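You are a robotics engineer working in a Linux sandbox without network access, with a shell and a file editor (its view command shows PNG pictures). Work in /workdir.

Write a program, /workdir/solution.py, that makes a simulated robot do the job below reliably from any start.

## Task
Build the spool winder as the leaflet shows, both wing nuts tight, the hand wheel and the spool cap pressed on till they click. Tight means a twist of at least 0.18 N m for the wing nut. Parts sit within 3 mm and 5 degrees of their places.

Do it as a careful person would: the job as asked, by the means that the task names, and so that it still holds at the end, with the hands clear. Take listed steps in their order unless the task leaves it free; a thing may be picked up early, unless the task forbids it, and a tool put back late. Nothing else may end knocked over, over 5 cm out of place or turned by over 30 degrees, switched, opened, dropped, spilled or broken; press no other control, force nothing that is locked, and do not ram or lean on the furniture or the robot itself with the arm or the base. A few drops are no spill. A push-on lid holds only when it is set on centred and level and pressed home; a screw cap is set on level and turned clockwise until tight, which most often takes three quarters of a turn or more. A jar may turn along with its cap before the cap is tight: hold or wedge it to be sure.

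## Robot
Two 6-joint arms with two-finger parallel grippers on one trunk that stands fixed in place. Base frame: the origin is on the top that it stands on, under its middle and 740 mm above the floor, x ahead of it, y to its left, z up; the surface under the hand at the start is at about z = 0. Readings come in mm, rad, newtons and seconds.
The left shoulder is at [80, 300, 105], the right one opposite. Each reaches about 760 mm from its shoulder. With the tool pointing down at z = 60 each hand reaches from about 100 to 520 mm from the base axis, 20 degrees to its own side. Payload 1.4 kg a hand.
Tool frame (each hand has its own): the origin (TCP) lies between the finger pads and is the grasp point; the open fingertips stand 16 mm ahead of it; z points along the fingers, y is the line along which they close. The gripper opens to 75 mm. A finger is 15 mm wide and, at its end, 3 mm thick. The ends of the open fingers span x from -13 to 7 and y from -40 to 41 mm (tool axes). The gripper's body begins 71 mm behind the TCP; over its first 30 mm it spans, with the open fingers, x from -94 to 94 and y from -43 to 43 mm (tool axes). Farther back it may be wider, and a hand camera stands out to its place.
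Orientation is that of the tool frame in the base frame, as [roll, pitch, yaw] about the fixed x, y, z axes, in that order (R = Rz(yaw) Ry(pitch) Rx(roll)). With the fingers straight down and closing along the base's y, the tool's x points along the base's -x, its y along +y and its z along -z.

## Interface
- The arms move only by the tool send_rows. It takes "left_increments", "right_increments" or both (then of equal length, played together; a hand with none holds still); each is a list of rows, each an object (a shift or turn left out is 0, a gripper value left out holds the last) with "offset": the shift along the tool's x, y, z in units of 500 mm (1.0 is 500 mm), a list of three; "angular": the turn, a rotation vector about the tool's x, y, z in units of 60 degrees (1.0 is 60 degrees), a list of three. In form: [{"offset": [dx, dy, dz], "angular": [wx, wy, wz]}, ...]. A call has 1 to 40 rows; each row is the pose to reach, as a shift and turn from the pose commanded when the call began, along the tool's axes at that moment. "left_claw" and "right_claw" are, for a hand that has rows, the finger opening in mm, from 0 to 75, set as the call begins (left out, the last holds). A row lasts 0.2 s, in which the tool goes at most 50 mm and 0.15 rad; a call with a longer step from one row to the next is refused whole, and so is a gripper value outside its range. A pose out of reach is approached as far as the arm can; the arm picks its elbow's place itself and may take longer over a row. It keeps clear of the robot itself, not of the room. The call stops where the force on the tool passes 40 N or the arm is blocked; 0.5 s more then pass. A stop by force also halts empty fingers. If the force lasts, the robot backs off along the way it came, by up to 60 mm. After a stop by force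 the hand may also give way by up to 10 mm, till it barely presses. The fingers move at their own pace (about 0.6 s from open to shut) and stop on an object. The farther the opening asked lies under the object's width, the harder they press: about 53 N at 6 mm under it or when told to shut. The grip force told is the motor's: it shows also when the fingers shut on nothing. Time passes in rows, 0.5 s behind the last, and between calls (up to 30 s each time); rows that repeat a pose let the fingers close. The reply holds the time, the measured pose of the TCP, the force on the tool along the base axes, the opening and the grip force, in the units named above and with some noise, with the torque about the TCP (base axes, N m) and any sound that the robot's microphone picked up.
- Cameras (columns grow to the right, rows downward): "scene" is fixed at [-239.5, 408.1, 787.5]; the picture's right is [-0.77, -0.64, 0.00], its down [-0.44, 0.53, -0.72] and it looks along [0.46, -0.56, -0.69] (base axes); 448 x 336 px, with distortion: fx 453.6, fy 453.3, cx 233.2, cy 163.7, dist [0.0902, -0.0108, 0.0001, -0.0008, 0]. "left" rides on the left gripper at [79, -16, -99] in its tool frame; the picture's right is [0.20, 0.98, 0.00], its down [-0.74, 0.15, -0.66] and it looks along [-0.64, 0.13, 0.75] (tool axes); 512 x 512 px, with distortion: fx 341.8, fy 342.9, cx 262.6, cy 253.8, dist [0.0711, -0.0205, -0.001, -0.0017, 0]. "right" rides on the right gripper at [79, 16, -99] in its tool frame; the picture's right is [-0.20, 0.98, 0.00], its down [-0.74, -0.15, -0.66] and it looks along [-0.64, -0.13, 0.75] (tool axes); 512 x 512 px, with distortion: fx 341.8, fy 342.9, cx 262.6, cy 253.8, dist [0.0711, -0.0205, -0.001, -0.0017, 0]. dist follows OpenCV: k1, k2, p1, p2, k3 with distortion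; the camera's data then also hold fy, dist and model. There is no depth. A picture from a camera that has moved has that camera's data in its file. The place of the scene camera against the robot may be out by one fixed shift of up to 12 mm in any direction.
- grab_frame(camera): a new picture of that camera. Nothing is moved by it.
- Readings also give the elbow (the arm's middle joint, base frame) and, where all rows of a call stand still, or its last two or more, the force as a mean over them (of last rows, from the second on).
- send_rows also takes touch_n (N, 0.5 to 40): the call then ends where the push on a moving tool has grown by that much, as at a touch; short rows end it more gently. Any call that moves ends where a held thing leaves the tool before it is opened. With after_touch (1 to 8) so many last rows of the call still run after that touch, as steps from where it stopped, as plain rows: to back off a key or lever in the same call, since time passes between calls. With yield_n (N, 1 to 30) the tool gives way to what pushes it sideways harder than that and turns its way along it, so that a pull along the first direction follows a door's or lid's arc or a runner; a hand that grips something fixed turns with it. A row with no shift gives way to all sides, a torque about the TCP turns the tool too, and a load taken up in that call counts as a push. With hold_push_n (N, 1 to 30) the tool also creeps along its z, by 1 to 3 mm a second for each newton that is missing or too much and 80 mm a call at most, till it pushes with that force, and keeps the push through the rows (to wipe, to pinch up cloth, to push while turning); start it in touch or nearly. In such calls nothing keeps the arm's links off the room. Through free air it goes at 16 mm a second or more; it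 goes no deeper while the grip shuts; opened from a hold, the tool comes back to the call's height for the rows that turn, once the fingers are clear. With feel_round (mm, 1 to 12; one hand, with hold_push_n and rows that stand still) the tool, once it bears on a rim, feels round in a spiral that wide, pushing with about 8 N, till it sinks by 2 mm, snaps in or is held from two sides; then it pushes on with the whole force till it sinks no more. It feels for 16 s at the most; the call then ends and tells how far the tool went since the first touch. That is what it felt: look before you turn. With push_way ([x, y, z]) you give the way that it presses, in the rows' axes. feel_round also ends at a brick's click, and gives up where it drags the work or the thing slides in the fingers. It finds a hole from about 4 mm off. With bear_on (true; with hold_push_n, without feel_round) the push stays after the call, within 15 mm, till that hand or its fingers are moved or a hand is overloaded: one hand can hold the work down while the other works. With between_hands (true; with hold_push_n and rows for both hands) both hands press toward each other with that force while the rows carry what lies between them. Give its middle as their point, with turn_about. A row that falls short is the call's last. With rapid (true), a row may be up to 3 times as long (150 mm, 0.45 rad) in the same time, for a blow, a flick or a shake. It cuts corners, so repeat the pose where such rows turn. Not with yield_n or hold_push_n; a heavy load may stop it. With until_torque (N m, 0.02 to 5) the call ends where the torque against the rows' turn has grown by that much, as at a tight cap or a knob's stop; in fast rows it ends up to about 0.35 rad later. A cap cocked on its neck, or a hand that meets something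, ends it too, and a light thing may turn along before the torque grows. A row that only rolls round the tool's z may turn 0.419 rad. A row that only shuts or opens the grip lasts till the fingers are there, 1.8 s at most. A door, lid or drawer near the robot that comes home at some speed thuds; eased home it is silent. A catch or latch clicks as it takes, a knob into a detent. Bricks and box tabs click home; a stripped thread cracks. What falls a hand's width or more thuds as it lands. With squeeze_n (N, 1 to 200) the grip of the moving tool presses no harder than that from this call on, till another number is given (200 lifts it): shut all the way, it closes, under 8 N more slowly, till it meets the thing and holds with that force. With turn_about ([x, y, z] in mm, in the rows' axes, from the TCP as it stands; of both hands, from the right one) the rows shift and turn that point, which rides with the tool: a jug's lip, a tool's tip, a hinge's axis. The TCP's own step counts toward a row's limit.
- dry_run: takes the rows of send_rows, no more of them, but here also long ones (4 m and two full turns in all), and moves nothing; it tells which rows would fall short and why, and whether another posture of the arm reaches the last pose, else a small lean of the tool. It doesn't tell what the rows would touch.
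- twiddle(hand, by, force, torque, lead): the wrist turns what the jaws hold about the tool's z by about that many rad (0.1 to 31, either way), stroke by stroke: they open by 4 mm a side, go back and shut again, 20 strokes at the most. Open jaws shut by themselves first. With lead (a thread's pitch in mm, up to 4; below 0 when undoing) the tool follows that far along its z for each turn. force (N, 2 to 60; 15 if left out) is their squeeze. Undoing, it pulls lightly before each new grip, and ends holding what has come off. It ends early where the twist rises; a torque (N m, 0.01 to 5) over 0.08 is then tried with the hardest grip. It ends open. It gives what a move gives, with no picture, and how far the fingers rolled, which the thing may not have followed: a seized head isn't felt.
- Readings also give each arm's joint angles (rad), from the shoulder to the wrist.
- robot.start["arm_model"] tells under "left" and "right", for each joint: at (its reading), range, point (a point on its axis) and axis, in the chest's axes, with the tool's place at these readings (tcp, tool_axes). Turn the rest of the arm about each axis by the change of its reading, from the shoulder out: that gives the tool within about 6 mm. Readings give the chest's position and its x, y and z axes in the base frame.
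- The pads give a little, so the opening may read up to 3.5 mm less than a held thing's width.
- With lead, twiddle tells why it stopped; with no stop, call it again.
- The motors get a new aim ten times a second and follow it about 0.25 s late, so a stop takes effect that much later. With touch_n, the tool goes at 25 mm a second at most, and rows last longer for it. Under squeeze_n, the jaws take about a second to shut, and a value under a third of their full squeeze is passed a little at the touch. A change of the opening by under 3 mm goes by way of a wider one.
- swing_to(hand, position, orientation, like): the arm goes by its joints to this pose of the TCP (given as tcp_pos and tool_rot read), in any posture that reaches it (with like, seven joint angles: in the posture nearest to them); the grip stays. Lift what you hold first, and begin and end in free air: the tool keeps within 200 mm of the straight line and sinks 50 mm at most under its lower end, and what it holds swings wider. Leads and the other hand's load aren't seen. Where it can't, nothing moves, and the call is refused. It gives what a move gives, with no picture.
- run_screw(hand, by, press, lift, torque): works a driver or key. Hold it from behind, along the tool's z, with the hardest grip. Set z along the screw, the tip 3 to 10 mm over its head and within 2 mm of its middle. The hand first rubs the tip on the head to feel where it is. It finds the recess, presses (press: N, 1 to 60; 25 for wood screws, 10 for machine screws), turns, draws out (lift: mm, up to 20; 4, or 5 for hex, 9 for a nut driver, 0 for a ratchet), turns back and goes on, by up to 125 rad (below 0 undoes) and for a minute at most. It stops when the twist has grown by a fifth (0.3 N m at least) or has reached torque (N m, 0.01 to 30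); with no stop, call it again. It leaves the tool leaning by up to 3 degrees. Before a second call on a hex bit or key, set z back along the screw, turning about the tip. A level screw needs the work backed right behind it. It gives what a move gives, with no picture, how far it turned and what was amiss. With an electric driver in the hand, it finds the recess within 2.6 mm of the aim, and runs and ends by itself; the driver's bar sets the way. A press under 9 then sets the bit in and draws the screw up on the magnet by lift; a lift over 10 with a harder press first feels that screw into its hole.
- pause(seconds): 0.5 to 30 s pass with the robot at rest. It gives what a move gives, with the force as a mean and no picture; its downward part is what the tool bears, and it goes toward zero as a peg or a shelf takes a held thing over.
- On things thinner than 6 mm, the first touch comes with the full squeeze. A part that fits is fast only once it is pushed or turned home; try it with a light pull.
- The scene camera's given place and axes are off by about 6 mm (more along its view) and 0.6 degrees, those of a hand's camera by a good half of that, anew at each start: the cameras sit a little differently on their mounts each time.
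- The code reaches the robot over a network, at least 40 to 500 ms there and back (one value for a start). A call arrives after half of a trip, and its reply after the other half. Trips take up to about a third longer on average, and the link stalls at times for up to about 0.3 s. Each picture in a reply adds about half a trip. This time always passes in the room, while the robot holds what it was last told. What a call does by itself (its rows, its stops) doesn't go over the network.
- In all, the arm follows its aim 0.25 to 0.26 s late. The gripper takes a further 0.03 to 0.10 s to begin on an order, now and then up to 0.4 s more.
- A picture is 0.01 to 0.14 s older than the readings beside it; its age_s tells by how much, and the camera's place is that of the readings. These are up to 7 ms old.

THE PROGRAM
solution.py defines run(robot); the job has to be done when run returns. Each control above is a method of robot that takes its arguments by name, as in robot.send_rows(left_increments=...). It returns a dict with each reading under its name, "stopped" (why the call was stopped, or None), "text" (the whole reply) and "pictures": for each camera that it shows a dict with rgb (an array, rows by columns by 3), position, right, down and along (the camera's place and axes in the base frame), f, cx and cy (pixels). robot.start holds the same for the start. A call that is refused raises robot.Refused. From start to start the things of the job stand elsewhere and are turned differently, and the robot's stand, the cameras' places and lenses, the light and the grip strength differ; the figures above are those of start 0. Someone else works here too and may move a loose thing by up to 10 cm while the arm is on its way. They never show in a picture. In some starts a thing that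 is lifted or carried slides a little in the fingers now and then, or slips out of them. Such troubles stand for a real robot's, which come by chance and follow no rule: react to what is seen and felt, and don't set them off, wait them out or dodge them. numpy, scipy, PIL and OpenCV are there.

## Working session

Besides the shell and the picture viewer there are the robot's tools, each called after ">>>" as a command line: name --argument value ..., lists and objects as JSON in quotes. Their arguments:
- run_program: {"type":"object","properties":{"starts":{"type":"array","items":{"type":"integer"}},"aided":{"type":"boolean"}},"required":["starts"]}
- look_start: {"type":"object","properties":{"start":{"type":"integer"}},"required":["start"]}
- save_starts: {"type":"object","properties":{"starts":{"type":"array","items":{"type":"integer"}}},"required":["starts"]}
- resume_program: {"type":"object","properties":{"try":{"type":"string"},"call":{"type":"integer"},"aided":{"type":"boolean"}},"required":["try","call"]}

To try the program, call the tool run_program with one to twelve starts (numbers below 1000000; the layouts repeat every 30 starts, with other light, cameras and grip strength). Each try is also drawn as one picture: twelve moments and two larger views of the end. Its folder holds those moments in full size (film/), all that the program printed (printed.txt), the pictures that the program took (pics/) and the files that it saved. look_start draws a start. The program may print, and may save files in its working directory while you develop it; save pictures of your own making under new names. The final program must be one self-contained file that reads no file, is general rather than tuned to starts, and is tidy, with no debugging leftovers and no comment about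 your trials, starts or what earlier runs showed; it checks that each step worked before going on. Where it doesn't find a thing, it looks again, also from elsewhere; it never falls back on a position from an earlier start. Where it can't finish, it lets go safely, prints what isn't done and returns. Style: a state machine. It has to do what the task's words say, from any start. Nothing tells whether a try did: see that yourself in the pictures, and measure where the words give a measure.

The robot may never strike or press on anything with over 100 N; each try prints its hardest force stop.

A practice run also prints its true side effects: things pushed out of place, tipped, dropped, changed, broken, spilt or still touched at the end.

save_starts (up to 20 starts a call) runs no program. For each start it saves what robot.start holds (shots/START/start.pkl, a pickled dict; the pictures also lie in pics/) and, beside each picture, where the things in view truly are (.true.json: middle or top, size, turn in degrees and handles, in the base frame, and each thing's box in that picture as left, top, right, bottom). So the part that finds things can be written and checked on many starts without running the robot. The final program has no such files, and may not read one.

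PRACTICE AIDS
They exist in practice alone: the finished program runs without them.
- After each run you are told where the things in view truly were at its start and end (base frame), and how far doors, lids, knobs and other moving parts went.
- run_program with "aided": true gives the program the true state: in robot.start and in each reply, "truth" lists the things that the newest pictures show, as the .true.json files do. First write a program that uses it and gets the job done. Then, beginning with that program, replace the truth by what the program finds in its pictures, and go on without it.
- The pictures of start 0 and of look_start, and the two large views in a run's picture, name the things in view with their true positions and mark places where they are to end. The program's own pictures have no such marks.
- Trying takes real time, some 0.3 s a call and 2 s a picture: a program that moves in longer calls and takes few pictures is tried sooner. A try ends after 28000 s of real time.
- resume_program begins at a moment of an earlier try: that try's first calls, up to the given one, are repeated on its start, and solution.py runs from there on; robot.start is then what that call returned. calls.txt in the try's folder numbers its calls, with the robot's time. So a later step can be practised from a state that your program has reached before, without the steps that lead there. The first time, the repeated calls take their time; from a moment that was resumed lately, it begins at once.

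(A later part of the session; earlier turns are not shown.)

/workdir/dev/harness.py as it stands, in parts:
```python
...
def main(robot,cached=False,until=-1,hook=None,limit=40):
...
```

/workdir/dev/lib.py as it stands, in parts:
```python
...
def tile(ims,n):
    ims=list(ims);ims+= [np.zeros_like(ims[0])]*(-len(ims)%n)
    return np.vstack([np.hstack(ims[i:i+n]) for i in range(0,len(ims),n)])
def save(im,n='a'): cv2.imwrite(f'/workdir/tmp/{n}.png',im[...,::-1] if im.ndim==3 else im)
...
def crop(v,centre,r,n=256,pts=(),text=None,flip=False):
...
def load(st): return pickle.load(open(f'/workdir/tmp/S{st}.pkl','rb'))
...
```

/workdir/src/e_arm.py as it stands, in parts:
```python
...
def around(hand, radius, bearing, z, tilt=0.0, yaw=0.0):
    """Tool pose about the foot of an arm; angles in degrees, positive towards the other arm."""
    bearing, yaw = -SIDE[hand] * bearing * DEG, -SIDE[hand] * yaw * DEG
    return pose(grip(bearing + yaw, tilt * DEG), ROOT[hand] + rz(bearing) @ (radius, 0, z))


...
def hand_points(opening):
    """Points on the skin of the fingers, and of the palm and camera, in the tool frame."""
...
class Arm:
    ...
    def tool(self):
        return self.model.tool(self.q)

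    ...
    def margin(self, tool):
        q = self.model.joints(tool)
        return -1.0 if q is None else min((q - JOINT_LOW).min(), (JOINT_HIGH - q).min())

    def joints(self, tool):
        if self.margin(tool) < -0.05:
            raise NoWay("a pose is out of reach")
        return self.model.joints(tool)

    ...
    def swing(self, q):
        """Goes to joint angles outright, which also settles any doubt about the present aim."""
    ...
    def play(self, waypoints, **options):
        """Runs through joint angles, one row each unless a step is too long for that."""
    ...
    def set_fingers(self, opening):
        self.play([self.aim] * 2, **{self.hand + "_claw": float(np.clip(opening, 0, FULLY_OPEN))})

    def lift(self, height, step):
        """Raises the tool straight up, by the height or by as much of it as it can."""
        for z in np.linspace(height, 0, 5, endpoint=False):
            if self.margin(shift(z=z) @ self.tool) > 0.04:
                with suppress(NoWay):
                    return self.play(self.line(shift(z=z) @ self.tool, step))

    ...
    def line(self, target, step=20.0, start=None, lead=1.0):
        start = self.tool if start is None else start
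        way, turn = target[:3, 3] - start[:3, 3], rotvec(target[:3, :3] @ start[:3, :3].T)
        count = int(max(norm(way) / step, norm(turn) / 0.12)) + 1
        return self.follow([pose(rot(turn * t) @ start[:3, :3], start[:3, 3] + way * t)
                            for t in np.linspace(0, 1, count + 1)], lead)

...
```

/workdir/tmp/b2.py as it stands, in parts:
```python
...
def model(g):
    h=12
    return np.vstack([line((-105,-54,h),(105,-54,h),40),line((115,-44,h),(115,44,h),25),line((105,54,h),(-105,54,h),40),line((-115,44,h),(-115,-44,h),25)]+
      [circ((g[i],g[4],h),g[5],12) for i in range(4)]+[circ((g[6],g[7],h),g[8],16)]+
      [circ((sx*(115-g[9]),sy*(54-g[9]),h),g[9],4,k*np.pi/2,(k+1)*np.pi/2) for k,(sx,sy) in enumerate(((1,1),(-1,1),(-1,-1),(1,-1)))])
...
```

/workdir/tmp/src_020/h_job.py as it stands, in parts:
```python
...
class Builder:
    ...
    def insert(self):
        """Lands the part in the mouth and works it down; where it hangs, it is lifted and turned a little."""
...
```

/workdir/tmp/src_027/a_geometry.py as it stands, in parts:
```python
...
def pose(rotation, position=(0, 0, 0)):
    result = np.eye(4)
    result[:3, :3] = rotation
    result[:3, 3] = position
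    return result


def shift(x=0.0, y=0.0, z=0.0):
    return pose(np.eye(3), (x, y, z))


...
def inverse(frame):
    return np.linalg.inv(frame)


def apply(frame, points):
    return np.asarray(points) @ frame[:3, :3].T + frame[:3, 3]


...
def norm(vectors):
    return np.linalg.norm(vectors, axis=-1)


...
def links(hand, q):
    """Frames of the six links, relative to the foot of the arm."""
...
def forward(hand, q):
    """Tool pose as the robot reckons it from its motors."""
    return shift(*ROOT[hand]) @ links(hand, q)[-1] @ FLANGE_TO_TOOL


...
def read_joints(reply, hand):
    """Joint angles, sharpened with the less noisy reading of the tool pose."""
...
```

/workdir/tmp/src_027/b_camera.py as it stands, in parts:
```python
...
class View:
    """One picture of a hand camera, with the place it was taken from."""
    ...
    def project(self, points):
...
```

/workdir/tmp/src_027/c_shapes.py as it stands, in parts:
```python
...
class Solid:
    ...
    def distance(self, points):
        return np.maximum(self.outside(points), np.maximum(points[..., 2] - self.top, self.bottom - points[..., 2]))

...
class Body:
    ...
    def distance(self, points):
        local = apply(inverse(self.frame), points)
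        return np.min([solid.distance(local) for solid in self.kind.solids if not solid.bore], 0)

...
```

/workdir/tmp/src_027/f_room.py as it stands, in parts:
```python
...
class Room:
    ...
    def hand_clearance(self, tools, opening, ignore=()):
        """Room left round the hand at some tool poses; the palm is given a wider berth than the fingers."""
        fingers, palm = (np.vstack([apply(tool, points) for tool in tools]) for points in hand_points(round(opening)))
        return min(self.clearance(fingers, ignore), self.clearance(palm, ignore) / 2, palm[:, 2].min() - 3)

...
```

View /workdir/tmp/a.png

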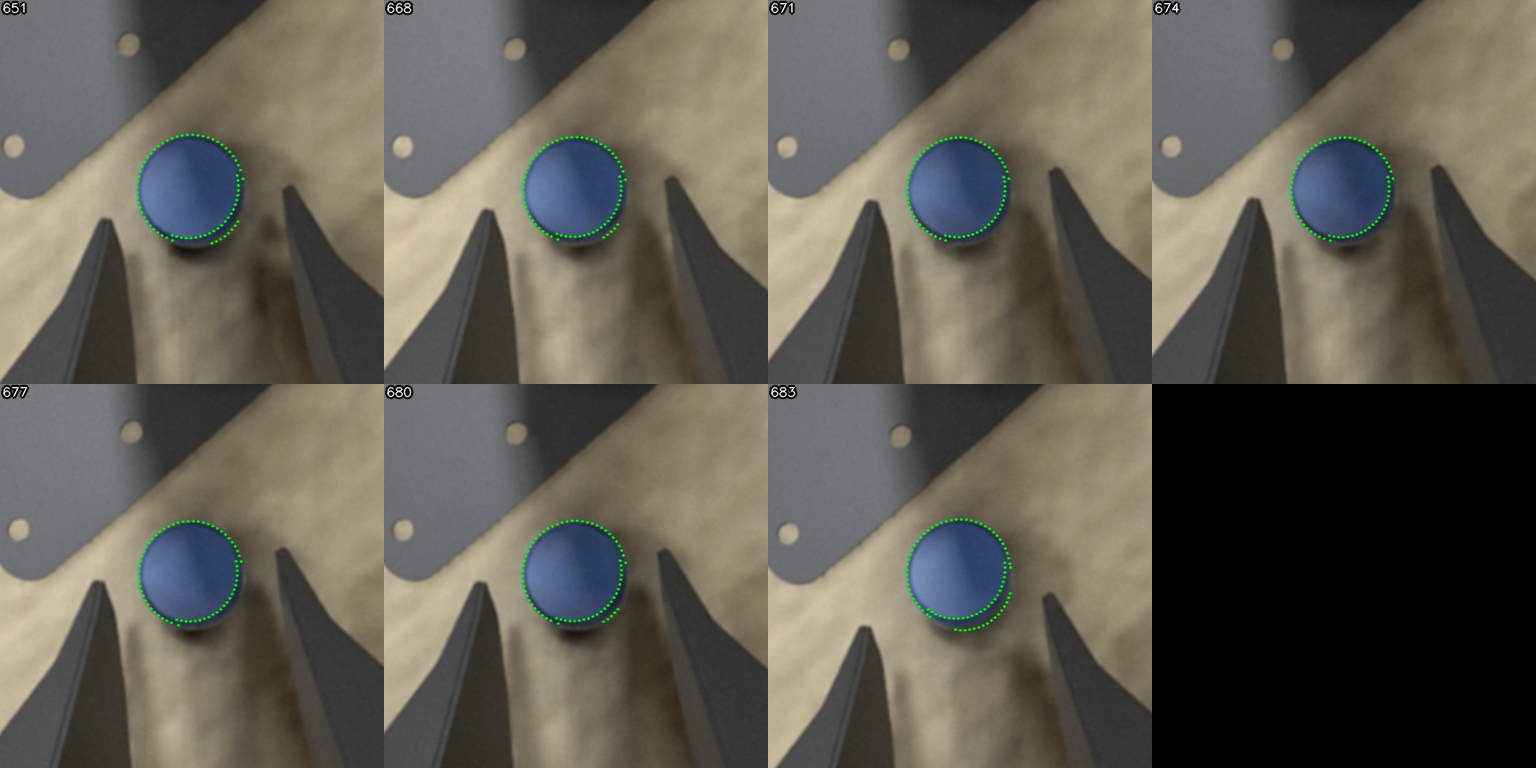

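```bash
cd /workdir; cat > solution.py <<'E'
import sys; sys.path.insert(0,'/workdir/dev')
import harness
from lib import *
import lib
def hook(b,st):
    a=b.arm;P=lib.trace
    a.play(a.line(shift(15,-10,30)@a.tool,10))
    for tilt,op in ((-42,40),(-39,40),(-36,40),(-30,40),(-42,15),(-45,40)):
        T=around('right',130 if tilt<-33 else 150,-62,25,tilt)@shift(z=-16)
        a.go(T);a.swing(a.joints(T));a.set_fingers(op)
        for z in (12,8,4,0,-4,-8):
            try: a.go(shift(z=z-25)@T,5)
            except Setback as e: P('E',e)
            P(tilt,op,z,apply(a.tool,(0,0,16)),'tilt %.1f'%np.degrees(np.arcsin(-a.tool[2,0])),(a.aim-a.q)*1e3,a.reply['right_force'],a.reply['right_torque'])
        a.lift(25,10)
    return None
def run(robot): harness.main(robot,hook=hook,limit=10)
E
```

```text
(no output)
```

>>> resume_program --try "027_start6" --call 650 --aided true

```text
start 6: the program ran to its end; ended at 1699 s after 107 calls; force stops 0; side effects: none; picture: runs/030_start6/film.png
truly, at the start (base frame, mm): winder base middle [341.0, -338.0, 23.0], turned -84.0 degrees; crank gear middle [338.0, -87.0, 18.0], turned 67.0 degrees; small idler gear middle [238.0, -191.0, 8.0], turned 14.0 degrees; large idler gear middle [190.0, -38.0, 8.0], turned 93.0 degrees; spindle gear middle [417.0, -118.0, 33.0], turned -17.0 degrees; winder pillar middle [333.0, 35.0, 8.0], turned 4.0 degrees; winder bridge middle [474.0, -380.0, 4.0], turned -87.0 degrees; spool collar middle [475.0, -610.0, 4.0], turned 31.0 degrees; empty sample spool middle [91.0, -466.0, 13.0], turned 62.0 degrees; guide post middle [373.0, -672.0, 32.0], turned 91.0 degrees; guide roller middle [211.0, -355.0, 7.0], turned 47.0 degrees; wing nut middle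 [467.0, -185.0, 8.0], turned -90.0 degrees; wing nut middle [358.0, -9.0, 8.0], turned -57.0 degrees; hand wheel middle [390.0, -600.0, 21.0], turned -137.0 degrees; spool cap middle [122.0, -361.0, 7.0], turned 79.0 degrees; control board middle [363.0, 350.0, 31.0], turned -90.0 degrees
truly, at the end (base frame, mm): winder base middle [342.0, -338.0, 23.0], turned -85.0 degrees; crank gear middle [355.0, -281.0, 32.0], turned 29.0 degrees; large idler gear middle [361.0, -355.0, 22.0], turned -29.0 degrees; winder bridge middle [360.0, -337.0, 34.0], turned -85.0 degrees; empty sample spool middle [364.0, -388.0, 59.0], turned 157.0 degrees; guide post middle [373.0, -672.0, 32.0], turned 91.0 degrees; guide roller middle [211.0, -355.0, 7.0], turned 47.0 degrees; wing nut middle [351.0, -237.0, 46.0], turned -148.0 degrees; wing nut middle [368.0, -437.0, 46.0], turned 171.0 degrees; hand wheel middle [355.0, -281.0, 61.0], turned -150.0 degrees; spool cap middle [122.0, -361.0, 7.0], turned 79.0 degrees; axis driver middle [260.0, 500.0, 11.0], turned -82.0 degrees; extruder driver middle [255.0, 555.0, 11.0], turned 82.0 degrees; extruder driver middle [325.0, 500.0, 11.0], turned -70.0 degrees; axis driver middle [320.0, 555.0, 11.0], turned -90.0 degrees; board fan middle [410.0, 510.0, 5.0], turned -80.0 degrees
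left 3
```

```bash
cd /workdir; cut -c1-200 runs/030_start6/out.txt | head -70
```

```text
 650  1509 resumed /workdir/runs/029_start6/cp_16_recover_c650_t1509.4.pkl 0.0
 659  1523 -42 40 12 [ 121.11 -414.     12.25] tilt -42.3 [-3.91 -2.12 -0.62 -2.5  -1.07 -2.99] [-0.7, 0.7, 0.9] [-0.04, 0.0, 0.01]
 661  1526 -42 40 8 [ 120.92 -414.3    12.31] tilt -42.4 [ -1.46   5.98   6.   -19.03  -0.4   -0.54] [0.2, -0.1, 2.7] [-0.24, -0.07, 0.03]
 663  1530 -42 40 4 [ 120.66 -414.41   12.03] tilt -42.4 [ -1.87  15.42  10.11 -33.03  -2.52  -2.4 ] [1.0, -2.5, 4.8] [-0.5, -0.24, -0.03]
 665  1534 -42 40 0 [ 120.39 -414.12   11.4 ] tilt -42.4 [ -1.16  25.49  11.81 -44.95  -2.61  -2.26] [1.0, -1.1, 7.2] [-0.66, -0.32, 0.06]
 667  1538 -42 40 -4 [ 120.17 -414.43   12.07] tilt -42.9 [  0.08  29.    21.73 -67.09  -3.49  -2.53] [2.2, -1.6, 10.4] [-1.0, -0.42, 0.17]
 669  1542 -42 40 -8 [ 120.17 -414.34   11.8 ] tilt -43.0 [ -0.12  38.22  25.4  -81.46  -3.34  -2.67] [2.3, -3.6, 13.1] [-1.33, -0.63, 0.02]
 678  1555 -39 40 12 [ 120.85 -414.4    10.97] tilt -39.3 [-0.06 -6.05 -0.86  1.93 -0.44 -1.27] [-0.3, -0.4, -0.4] [0.03, 0.0, 0.03]
 680  1558 -39 40 8 [ 120.87 -414.89    7.45] tilt -39.2 [ 1.5  -4.8   1.25  0.07 -0.11  0.09] [-0.3, 1.0, -0.2] [0.01, -0.01, -0.01]
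 682  1562 -39 40 4 [ 120.31 -414.64    6.08] tilt -39.3 [ -0.54   1.53   3.21 -10.17  -3.58   0.04] [-0.3, 0.7, 1.2] [-0.22, -0.07, 0.02]
 684  1566 -39 40 0 [ 120.52 -414.55    6.34] tilt -39.4 [ -2.13  10.53   9.49 -27.72  -3.62  -1.71] [1.4, -0.9, 2.9] [-0.34, -0.07, 0.06]
 686  1570 -39 40 -4 [ 120.05 -414.83    5.99] tilt -39.5 [  1.24  19.18  14.5  -42.28  -3.99  -0.41] [2.0, -1.4, 6.9] [-0.63, -0.31, 0.05]
 688  1573 -39 40 -8 [ 120.31 -414.86    5.39] tilt -39.4 [  0.63  30.16  17.64 -54.43  -3.33  -1.67] [1.3, -1.8, 8.2] [-0.84, -0.41, -0.03]
 697  1586 -36 40 12 [ 120.71 -414.1    11.79] tilt -36.1 [-0.27  0.05 -2.81  0.74 -0.3  -0.2 ] [-0.3, 0.4, -0.2] [-0.02, 0.02, -0.03]
 699  1589 -36 40 8 [ 121.3  -415.29    7.64] tilt -36.0 [ 0.33 -3.49  2.49  0.03 -0.12 -2.19] [0.1, 0.7, 0.0] [0.0, -0.01, 0.0]
 701  1593 -36 40 4 [ 121.21 -414.32    3.42] tilt -36.1 [-0.56 -2.47 -1.22  1.45  1.46 -0.39] [0.6, 0.0, 0.0] [-0.02, 0.01, 0.0]
 703  1596 -36 40 0 [ 120.49 -414.35    3.13] tilt -36.5 [ -0.17   0.75   6.44 -16.55  -1.83  -0.39] [-0.6, -0.6, 0.3] [-0.02, 0.04, 0.02]
 705  1600 -36 40 -4 [ 120.15 -414.25    2.77] tilt -36.7 [  1.3    7.71  11.99 -32.35  -2.64  -1.92] [1.5, -2.3, 3.9] [-0.01, 0.05, 0.0]
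 707  1604 -36 40 -8 [ 120.33 -414.19    2.38] tilt -37.1 [ -0.48  10.62  20.17 -50.23  -2.67  -2.25] [1.6, -3.8, 6.3] [-0.01, 0.04, 0.01]
 713  1616 -30 40 12 [ 130.33 -432.6    10.93] tilt -30.1 [ 1.62 -4.27 -0.49  3.08  0.65  1.25] [-0.1, -0.2, -0.7] [-0.02, -0.01, -0.02]
 714  1618 -30 40 8 [ 130.43 -432.22    7.53] tilt -30.2 [ 0.05 -4.31  0.63 -0.35  0.3  -1.18] [-0.1, -0.7, -0.4] [0.03, 0.01, 0.01]
 715  1622 -30 40 4 [ 130.65 -431.57    3.46] tilt -30.1 [-1.18 -0.14 -3.33  2.13  2.05 -0.76] [-0.4, 0.7, -0.5] [-0.02, 0.0, 0.0]
 716  1624 -30 40 0 [ 130.21 -431.79    2.93] tilt -30.1 [ -0.16   6.91   3.03 -12.25   0.17  -1.03] [0.2, -0.2, 1.9] [-0.05, 0.06, 0.06]
 717  1628 -30 40 -4 [ 130.11 -431.69    2.79] tilt -30.6 [ -0.88   8.43  13.41 -32.26  -1.08  -3.42] [1.7, -2.0, 3.9] [-0.01, 0.06, 0.03]
 718  1631 -30 40 -8 [ 129.68 -431.73    2.38] tilt -30.5 [  1.04  18.99  17.5  -45.61  -1.32  -1.56] [1.7, -2.7, 6.3] [-0.03, 0.15, 0.09]
 726  1644 -42 15 12 [ 120.92 -414.75   12.14] tilt -42.3 [-1.54 -4.86  2.51 -3.5  -1.64 -0.53] [-0.6, 0.0, 0.1] [-0.02, -0.02, 0.02]
 728  1647 -42 15 8 [ 121.03 -414.67   12.05] tilt -42.4 [ -2.46   3.57   7.74 -19.01  -1.7   -2.12] [1.1, -0.5, 2.4] [-0.24, -0.11, 0.04]
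 730  1651 -42 15 4 [ 120.79 -414.72   11.94] tilt -42.5 [  0.6   12.47  12.64 -34.28  -0.51  -0.58] [1.5, -1.3, 4.7] [-0.51, -0.21, 0.04]
 732  1655 -42 15 0 [ 120.87 -414.71   11.38] tilt -42.5 [ -1.24  21.91  15.99 -46.91  -1.82  -3.28] [1.2, -1.5, 7.2] [-0.68, -0.36, -0.06]
 734  1659 -42 15 -4 [ 120.62 -414.87   11.45] tilt -42.7 [  0.03  28.95  22.18 -64.13  -2.43  -3.07] [1.6, -1.2, 10.8] [-0.98, -0.43, 0.05]
 736  1663 -42 15 -8 [ 120.45 -414.98   11.34] tilt -42.8 [ -0.1   38.36  26.4  -79.14  -3.35  -2.6 ] [2.1, -2.2, 12.6] [-1.19, -0.58, 0.08]
 745  1676 -45 40 12 [ 119.93 -413.6    18.8 ] tilt -45.9 [ -0.18   6.19   7.45 -30.43  -3.21  -2.  ] [1.4, -1.8, 4.0] [-0.33, -0.18, -0.01]
 747  1680 -45 40 8 [ 119.61 -413.56   18.57] tilt -46.0 [  1.31  16.14  10.59 -44.04  -3.73  -2.35] [-1.3, -0.9, 5.9] [-0.54, -0.27, -0.29]
 749  1684 -45 40 4 [ 119.77 -413.55   18.05] tilt -46.0 [  1.34  25.19  14.07 -56.78  -2.72  -2.29] [0.8, -1.5, 8.3] [-0.82, -0.42, 0.05]
 751  1688 -45 40 0 [ 119.72 -413.76   18.7 ] tilt -46.5 [  1.54  29.13  22.92 -78.07  -3.04  -1.81] [1.4, -2.0, 10.7] [-1.02, -0.44, 0.05]
 753  1692 -45 40 -4 [ 119.64 -413.75   18.61] tilt -46.5 [  1.67  38.71  26.47 -92.67  -3.19  -1.81] [2.5, -2.3, 13.5] [-1.27, -0.67, 0.07]
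 755  1696 -45 40 -8 [ 119.48 -413.66   18.92] tilt -46.9 [   0.98   45.05   31.88 -110.88   -4.1    -2.01] [2.9, -3.3, 15.9] [-1.46, -0.71, 0.03]
 757  1699 END todo 3 cpu 2 wall 148
```

```bash
cd /workdir; ls runs/030_start6/film | head -20; python3 -c "
import cv2,json,numpy as np,sys
sys.path.insert(0,'dev')
from lib import *
import pickle,glob
print(glob.glob('shots/*')[:3])
s=pickle.load(open('shots/0/start.pkl','rb'));p=s['pictures']['scene']
v=View(p,'left',None,75);v.camera=pose(np.array([p['right'],p['down'],p['along']]).T,p['position']);v.gain=np.ones(3)/130
ims=[]
for h in SIDE:
    T=forward(h,read_joints(s,h));F,P=hand_points(75)
    ims.append(crop(v,apply(T,(-20,0,-80)),90 if h=='left' else 70,800,[v.project(apply(T,F)),v.project(apply(T,P))]))
save(tile(ims,2))
"
```

```text
00_1505s.png
01_1505s.png
02_1586s.png
03_1586s.png
04_1586s.png
05_1586s.png
06_1670s.png
07_1670s.png
08_1670s.png
09_1670s.png
10_1699s.png
11_1699s.png
['shots/3', 'shots/23', 'shots/8']
```

View /workdir/tmp/a.png

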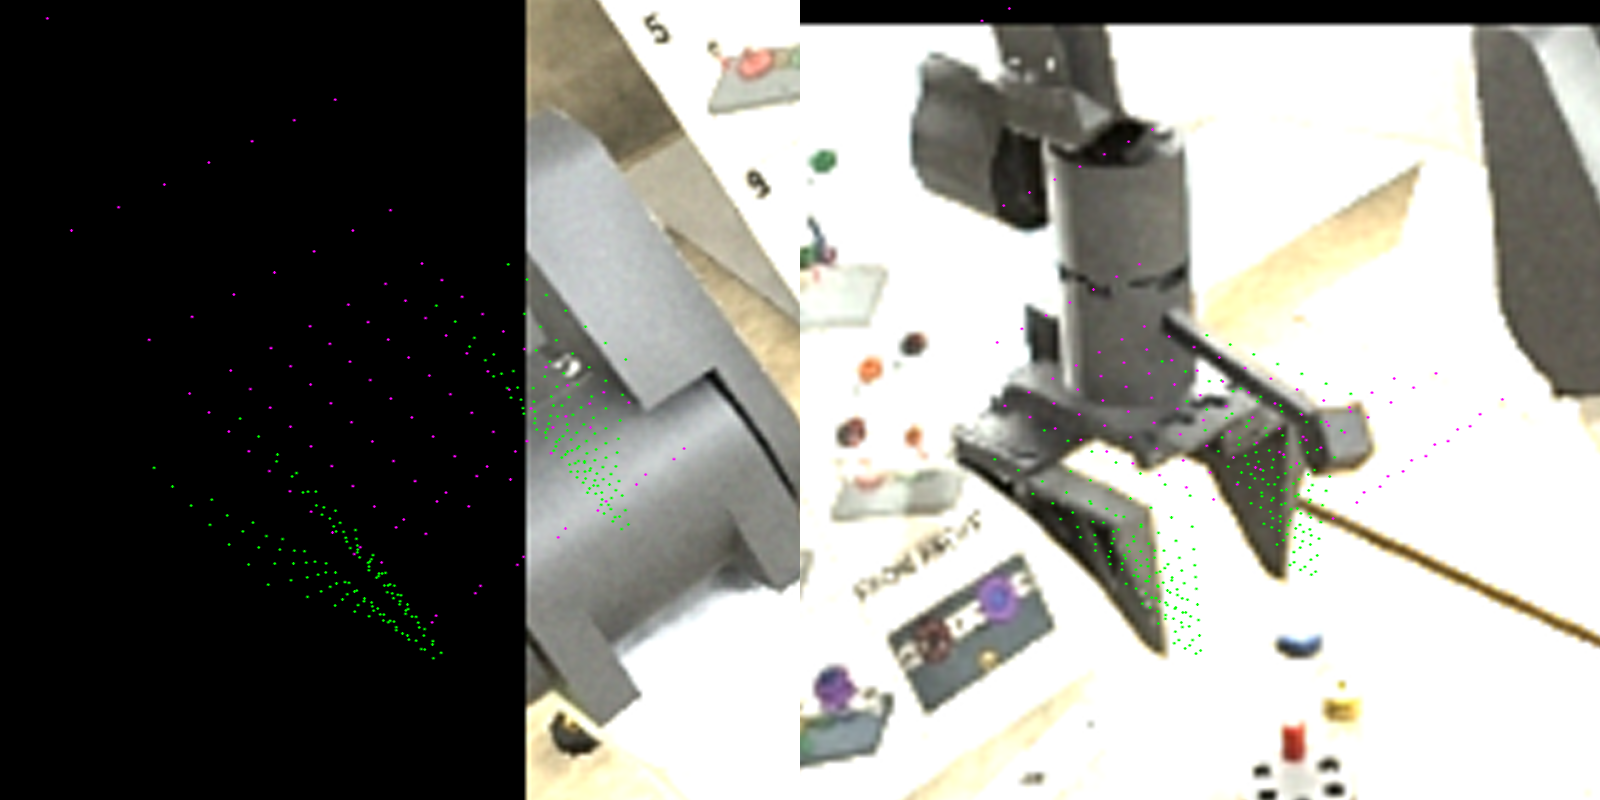

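View /workdir/runs/030_start6/film.png

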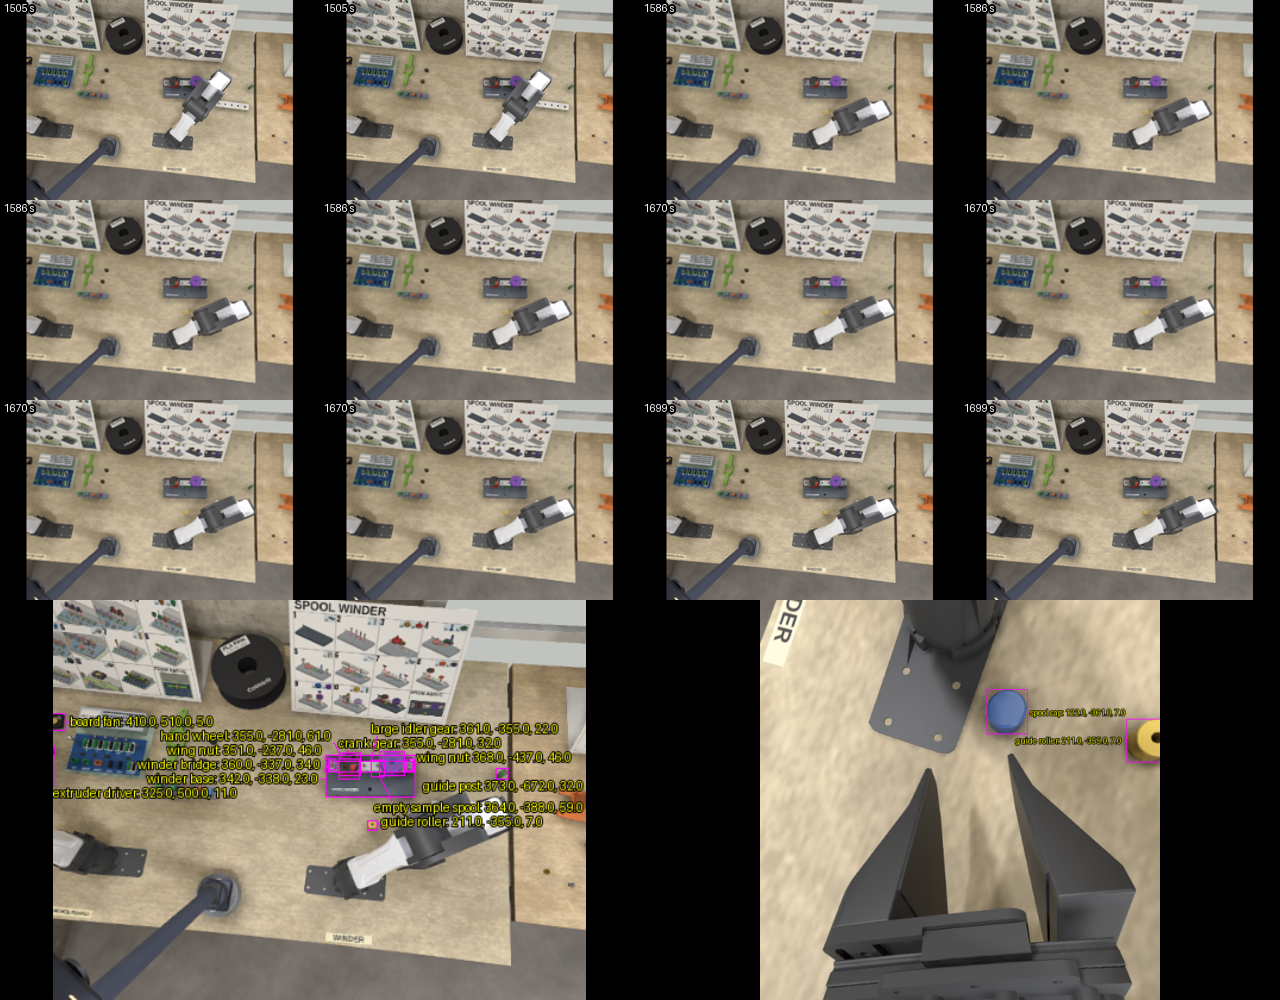

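```bash
cd /workdir; cat tmp/n10.py; cat > tmp/q7.py <<'E'
import sys;sys.path.insert(0,'dev')
from harness import *
name,n,d=pickle.load(open(glob.glob('runs/027_start6/cp_16_choose_c609*')[0],'rb'))
a=Arm.__new__(Arm);a.__dict__.update(d['arms'][1]);room=d['room']
cap=next(b for b in room.bodies if b.kind.name=='spool cap')
def parts(q,opening):
    fingers, palm = hand_points(round(opening))
    groups = fingers, palm[palm[:, 0] < 40], [(88, -20 * SIDE[a.hand], -118)]
    berth = np.repeat(BERTH, [*map(len, groups), 1], 0);nm=np.repeat(list('fpcw'),[*map(len, groups), 1]);best=(1e9,'')
    for angles, slack in ((q, 0), (q + a.model.errors[:6], 10)):
        frames = shift(*ROOT[a.hand]) @ links(a.hand, angles)
        points = np.vstack([apply(frames[-1] @ FLANGE_TO_TOOL, np.vstack(groups)), apply(frames[3], (62, 0, -74))])
        local = apply(inverse(frames[1]), points) + (10, 0, 0)
        gaps = np.c_[KEEP_OUT.distance(points), norm(local - np.clip(local[:, 2:], 0, 264) * UP)] - berth+slack
        i,j=np.unravel_index(gaps.argmin(),gaps.shape);best=min(best,(gaps.min(),nm[i]+'KU'[j]+("'" if slack else ' ')))
    return best
for yaw in range(-150,91,15):
    row=''
    for tilt in (10,0,-10,-17,-24,-30,-36,-38):
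        T=shift(122.5,-362.5,0)@HOLDS[CAP].tool(yaw*DEG,tilt*DEG)
        if a.margin(T)<0.05: row+='      --      ';continue
        g,w=parts(a.joints(T),40);row+=' %4.0f%s %4.0f '%(g,w,room.hand_clearance([T],40,(cap,)))
    print('%4d'%yaw,row)
E
python3 tmp/q7.py
```

```text
import sys; sys.path.insert(0,'tmp')
from i1 import *
exec('MM='+open('tmp/k6.py').read().split('\nMM=')[1].split('if __name__')[0])
def best(room,a,p,h,tilts=(*TILTS,PINCH)):
    B=(-99,)
    for t,w in product(tilts,ANY_TURN):
        T=p.frame@h.tool(w,t);ab=h.above(p.kind,T);W=[shift(*s*ab)@T for s in (0,0.5,1)]
        if min(map(a.margin,W))<0.08: continue
        o=[a.own_clearance(a.joints(x),h.wide) for x in W]
        if min(o)>B[0] and room.hand_clearance(W,h.wide,(p,))>0.5: B=(round(min(o)),round(t/DEG),round(w/DEG),np.round(o))
    return B
if __name__=='__main__':
  for st,i in [(6,16),(10,16),(20,16),(23,17),(22,6),(0,15),(11,17),(21,18),(4,6),(12,17)][int(sys.argv[1])::2]:
    room,base,s,p=setup2(st,i);R=sorted((best(room,FA('right',M['right']),p,HOLDS[s.kind]) for M in MM),key=lambda r:r[0])
    print(st,s.kind.name,p.place[:2].round(),[R[i][0] for i in (0,1,2,4,6,12,23)],'worst',R[0],'median',R[12],flush=True)
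-150   -34fU'    2   -31fU'    4   -32fK     2   -31fK     2   -32fK    -0   -32fK     1   -31fK    -0   -32fK    -1 
-135   -33fU'    0   -30fU'   -0   -31fK     1   -30fK     2   -32fK     2   -32fK     1   -32fK    -0   -32fK    -1 
-120   -33fU'   -0   -25fU'   -2   -27fK    -2   -28fK    -1   -31fK    -1   -31fK    -1   -32fK    -1   -32fK    -1 
-105   -25pU'   -1   -22fK    -2   -26fK    -2   -26fK    -2   -28fK    -2   -28fK    -2   -28fK    -2   -27fK    -2 
 -90   -18pU'   -2   -21fK    -2   -23fK    -2   -24fK    -2   -23fK    -2   -22fK    -2   -21fK    -2   -21fK    -2 
 -75   -19fK    -2   -22cU    -2   -21cU    -1   -18fK    -1   -17fK    -1   -18fK    -1   -18fK    -1   -18fK    -1 
 -60   -40cU    -2   -43cU    -2   -37cU    -0   -29cU    -0   -21cU     0   -14cU     1   -12fK     1   -12fK     1 
 -45   -58cU     1   -64cU    -0   -49cU     0   -38cU     2   -28cU     2   -19cU     2   -11cU     2    -9cU     3 
 -30   -39cU     5   -49cU     3   -47cU     2   -40cU     2   -31cU     3   -23cU     4   -16cU     3   -13cU     2 
 -15   -22pU'    5   -28cU     8   -34cU     7   -33cU     6   -29cU     6   -24cU     7   -18cU     3   -16cU     3 
   0   -28fU'    5   -20pU'    8   -18cU    10   -22cU    12   -24cU    12   -22cU    12   -20cU     6   -18cU     3 
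  15   -33fU'    5   -29fU'    8   -20fU'    7   -12fU'    6   -16cU     6   -19cU     7   -19cU     6   -19cU     3 
  30   -33fU'    5   -29fU'    3   -28fU'    2   -23fU'    2   -16fU'    3   -14cU     4   -18cU     3   -19cU     1 
  45   -35fU'    1   -32fU'   -0   -29fU'    0   -26fU'    2   -25fU'    2   -21fU'    2   -16cU     2   -18cU     3 
  60   -39fU'   -2   -36fU'   -2   -30fU'   -0   -26fU'   -0   -24fU'   -0   -24fU'    1   -22fU'    1   -20fU'    1 
  75       --        -39fU    -4   -32fU    -4   -27fU    -6   -23fU    -7   -21fU    -9   -18fU   -10   -18fU'  -10 
  90       --        -40fU   -12   -31fU   -18   -25fU   -18   -26fK   -19   -32fK   -20   -29fK   -22   -31fK   -21 
```

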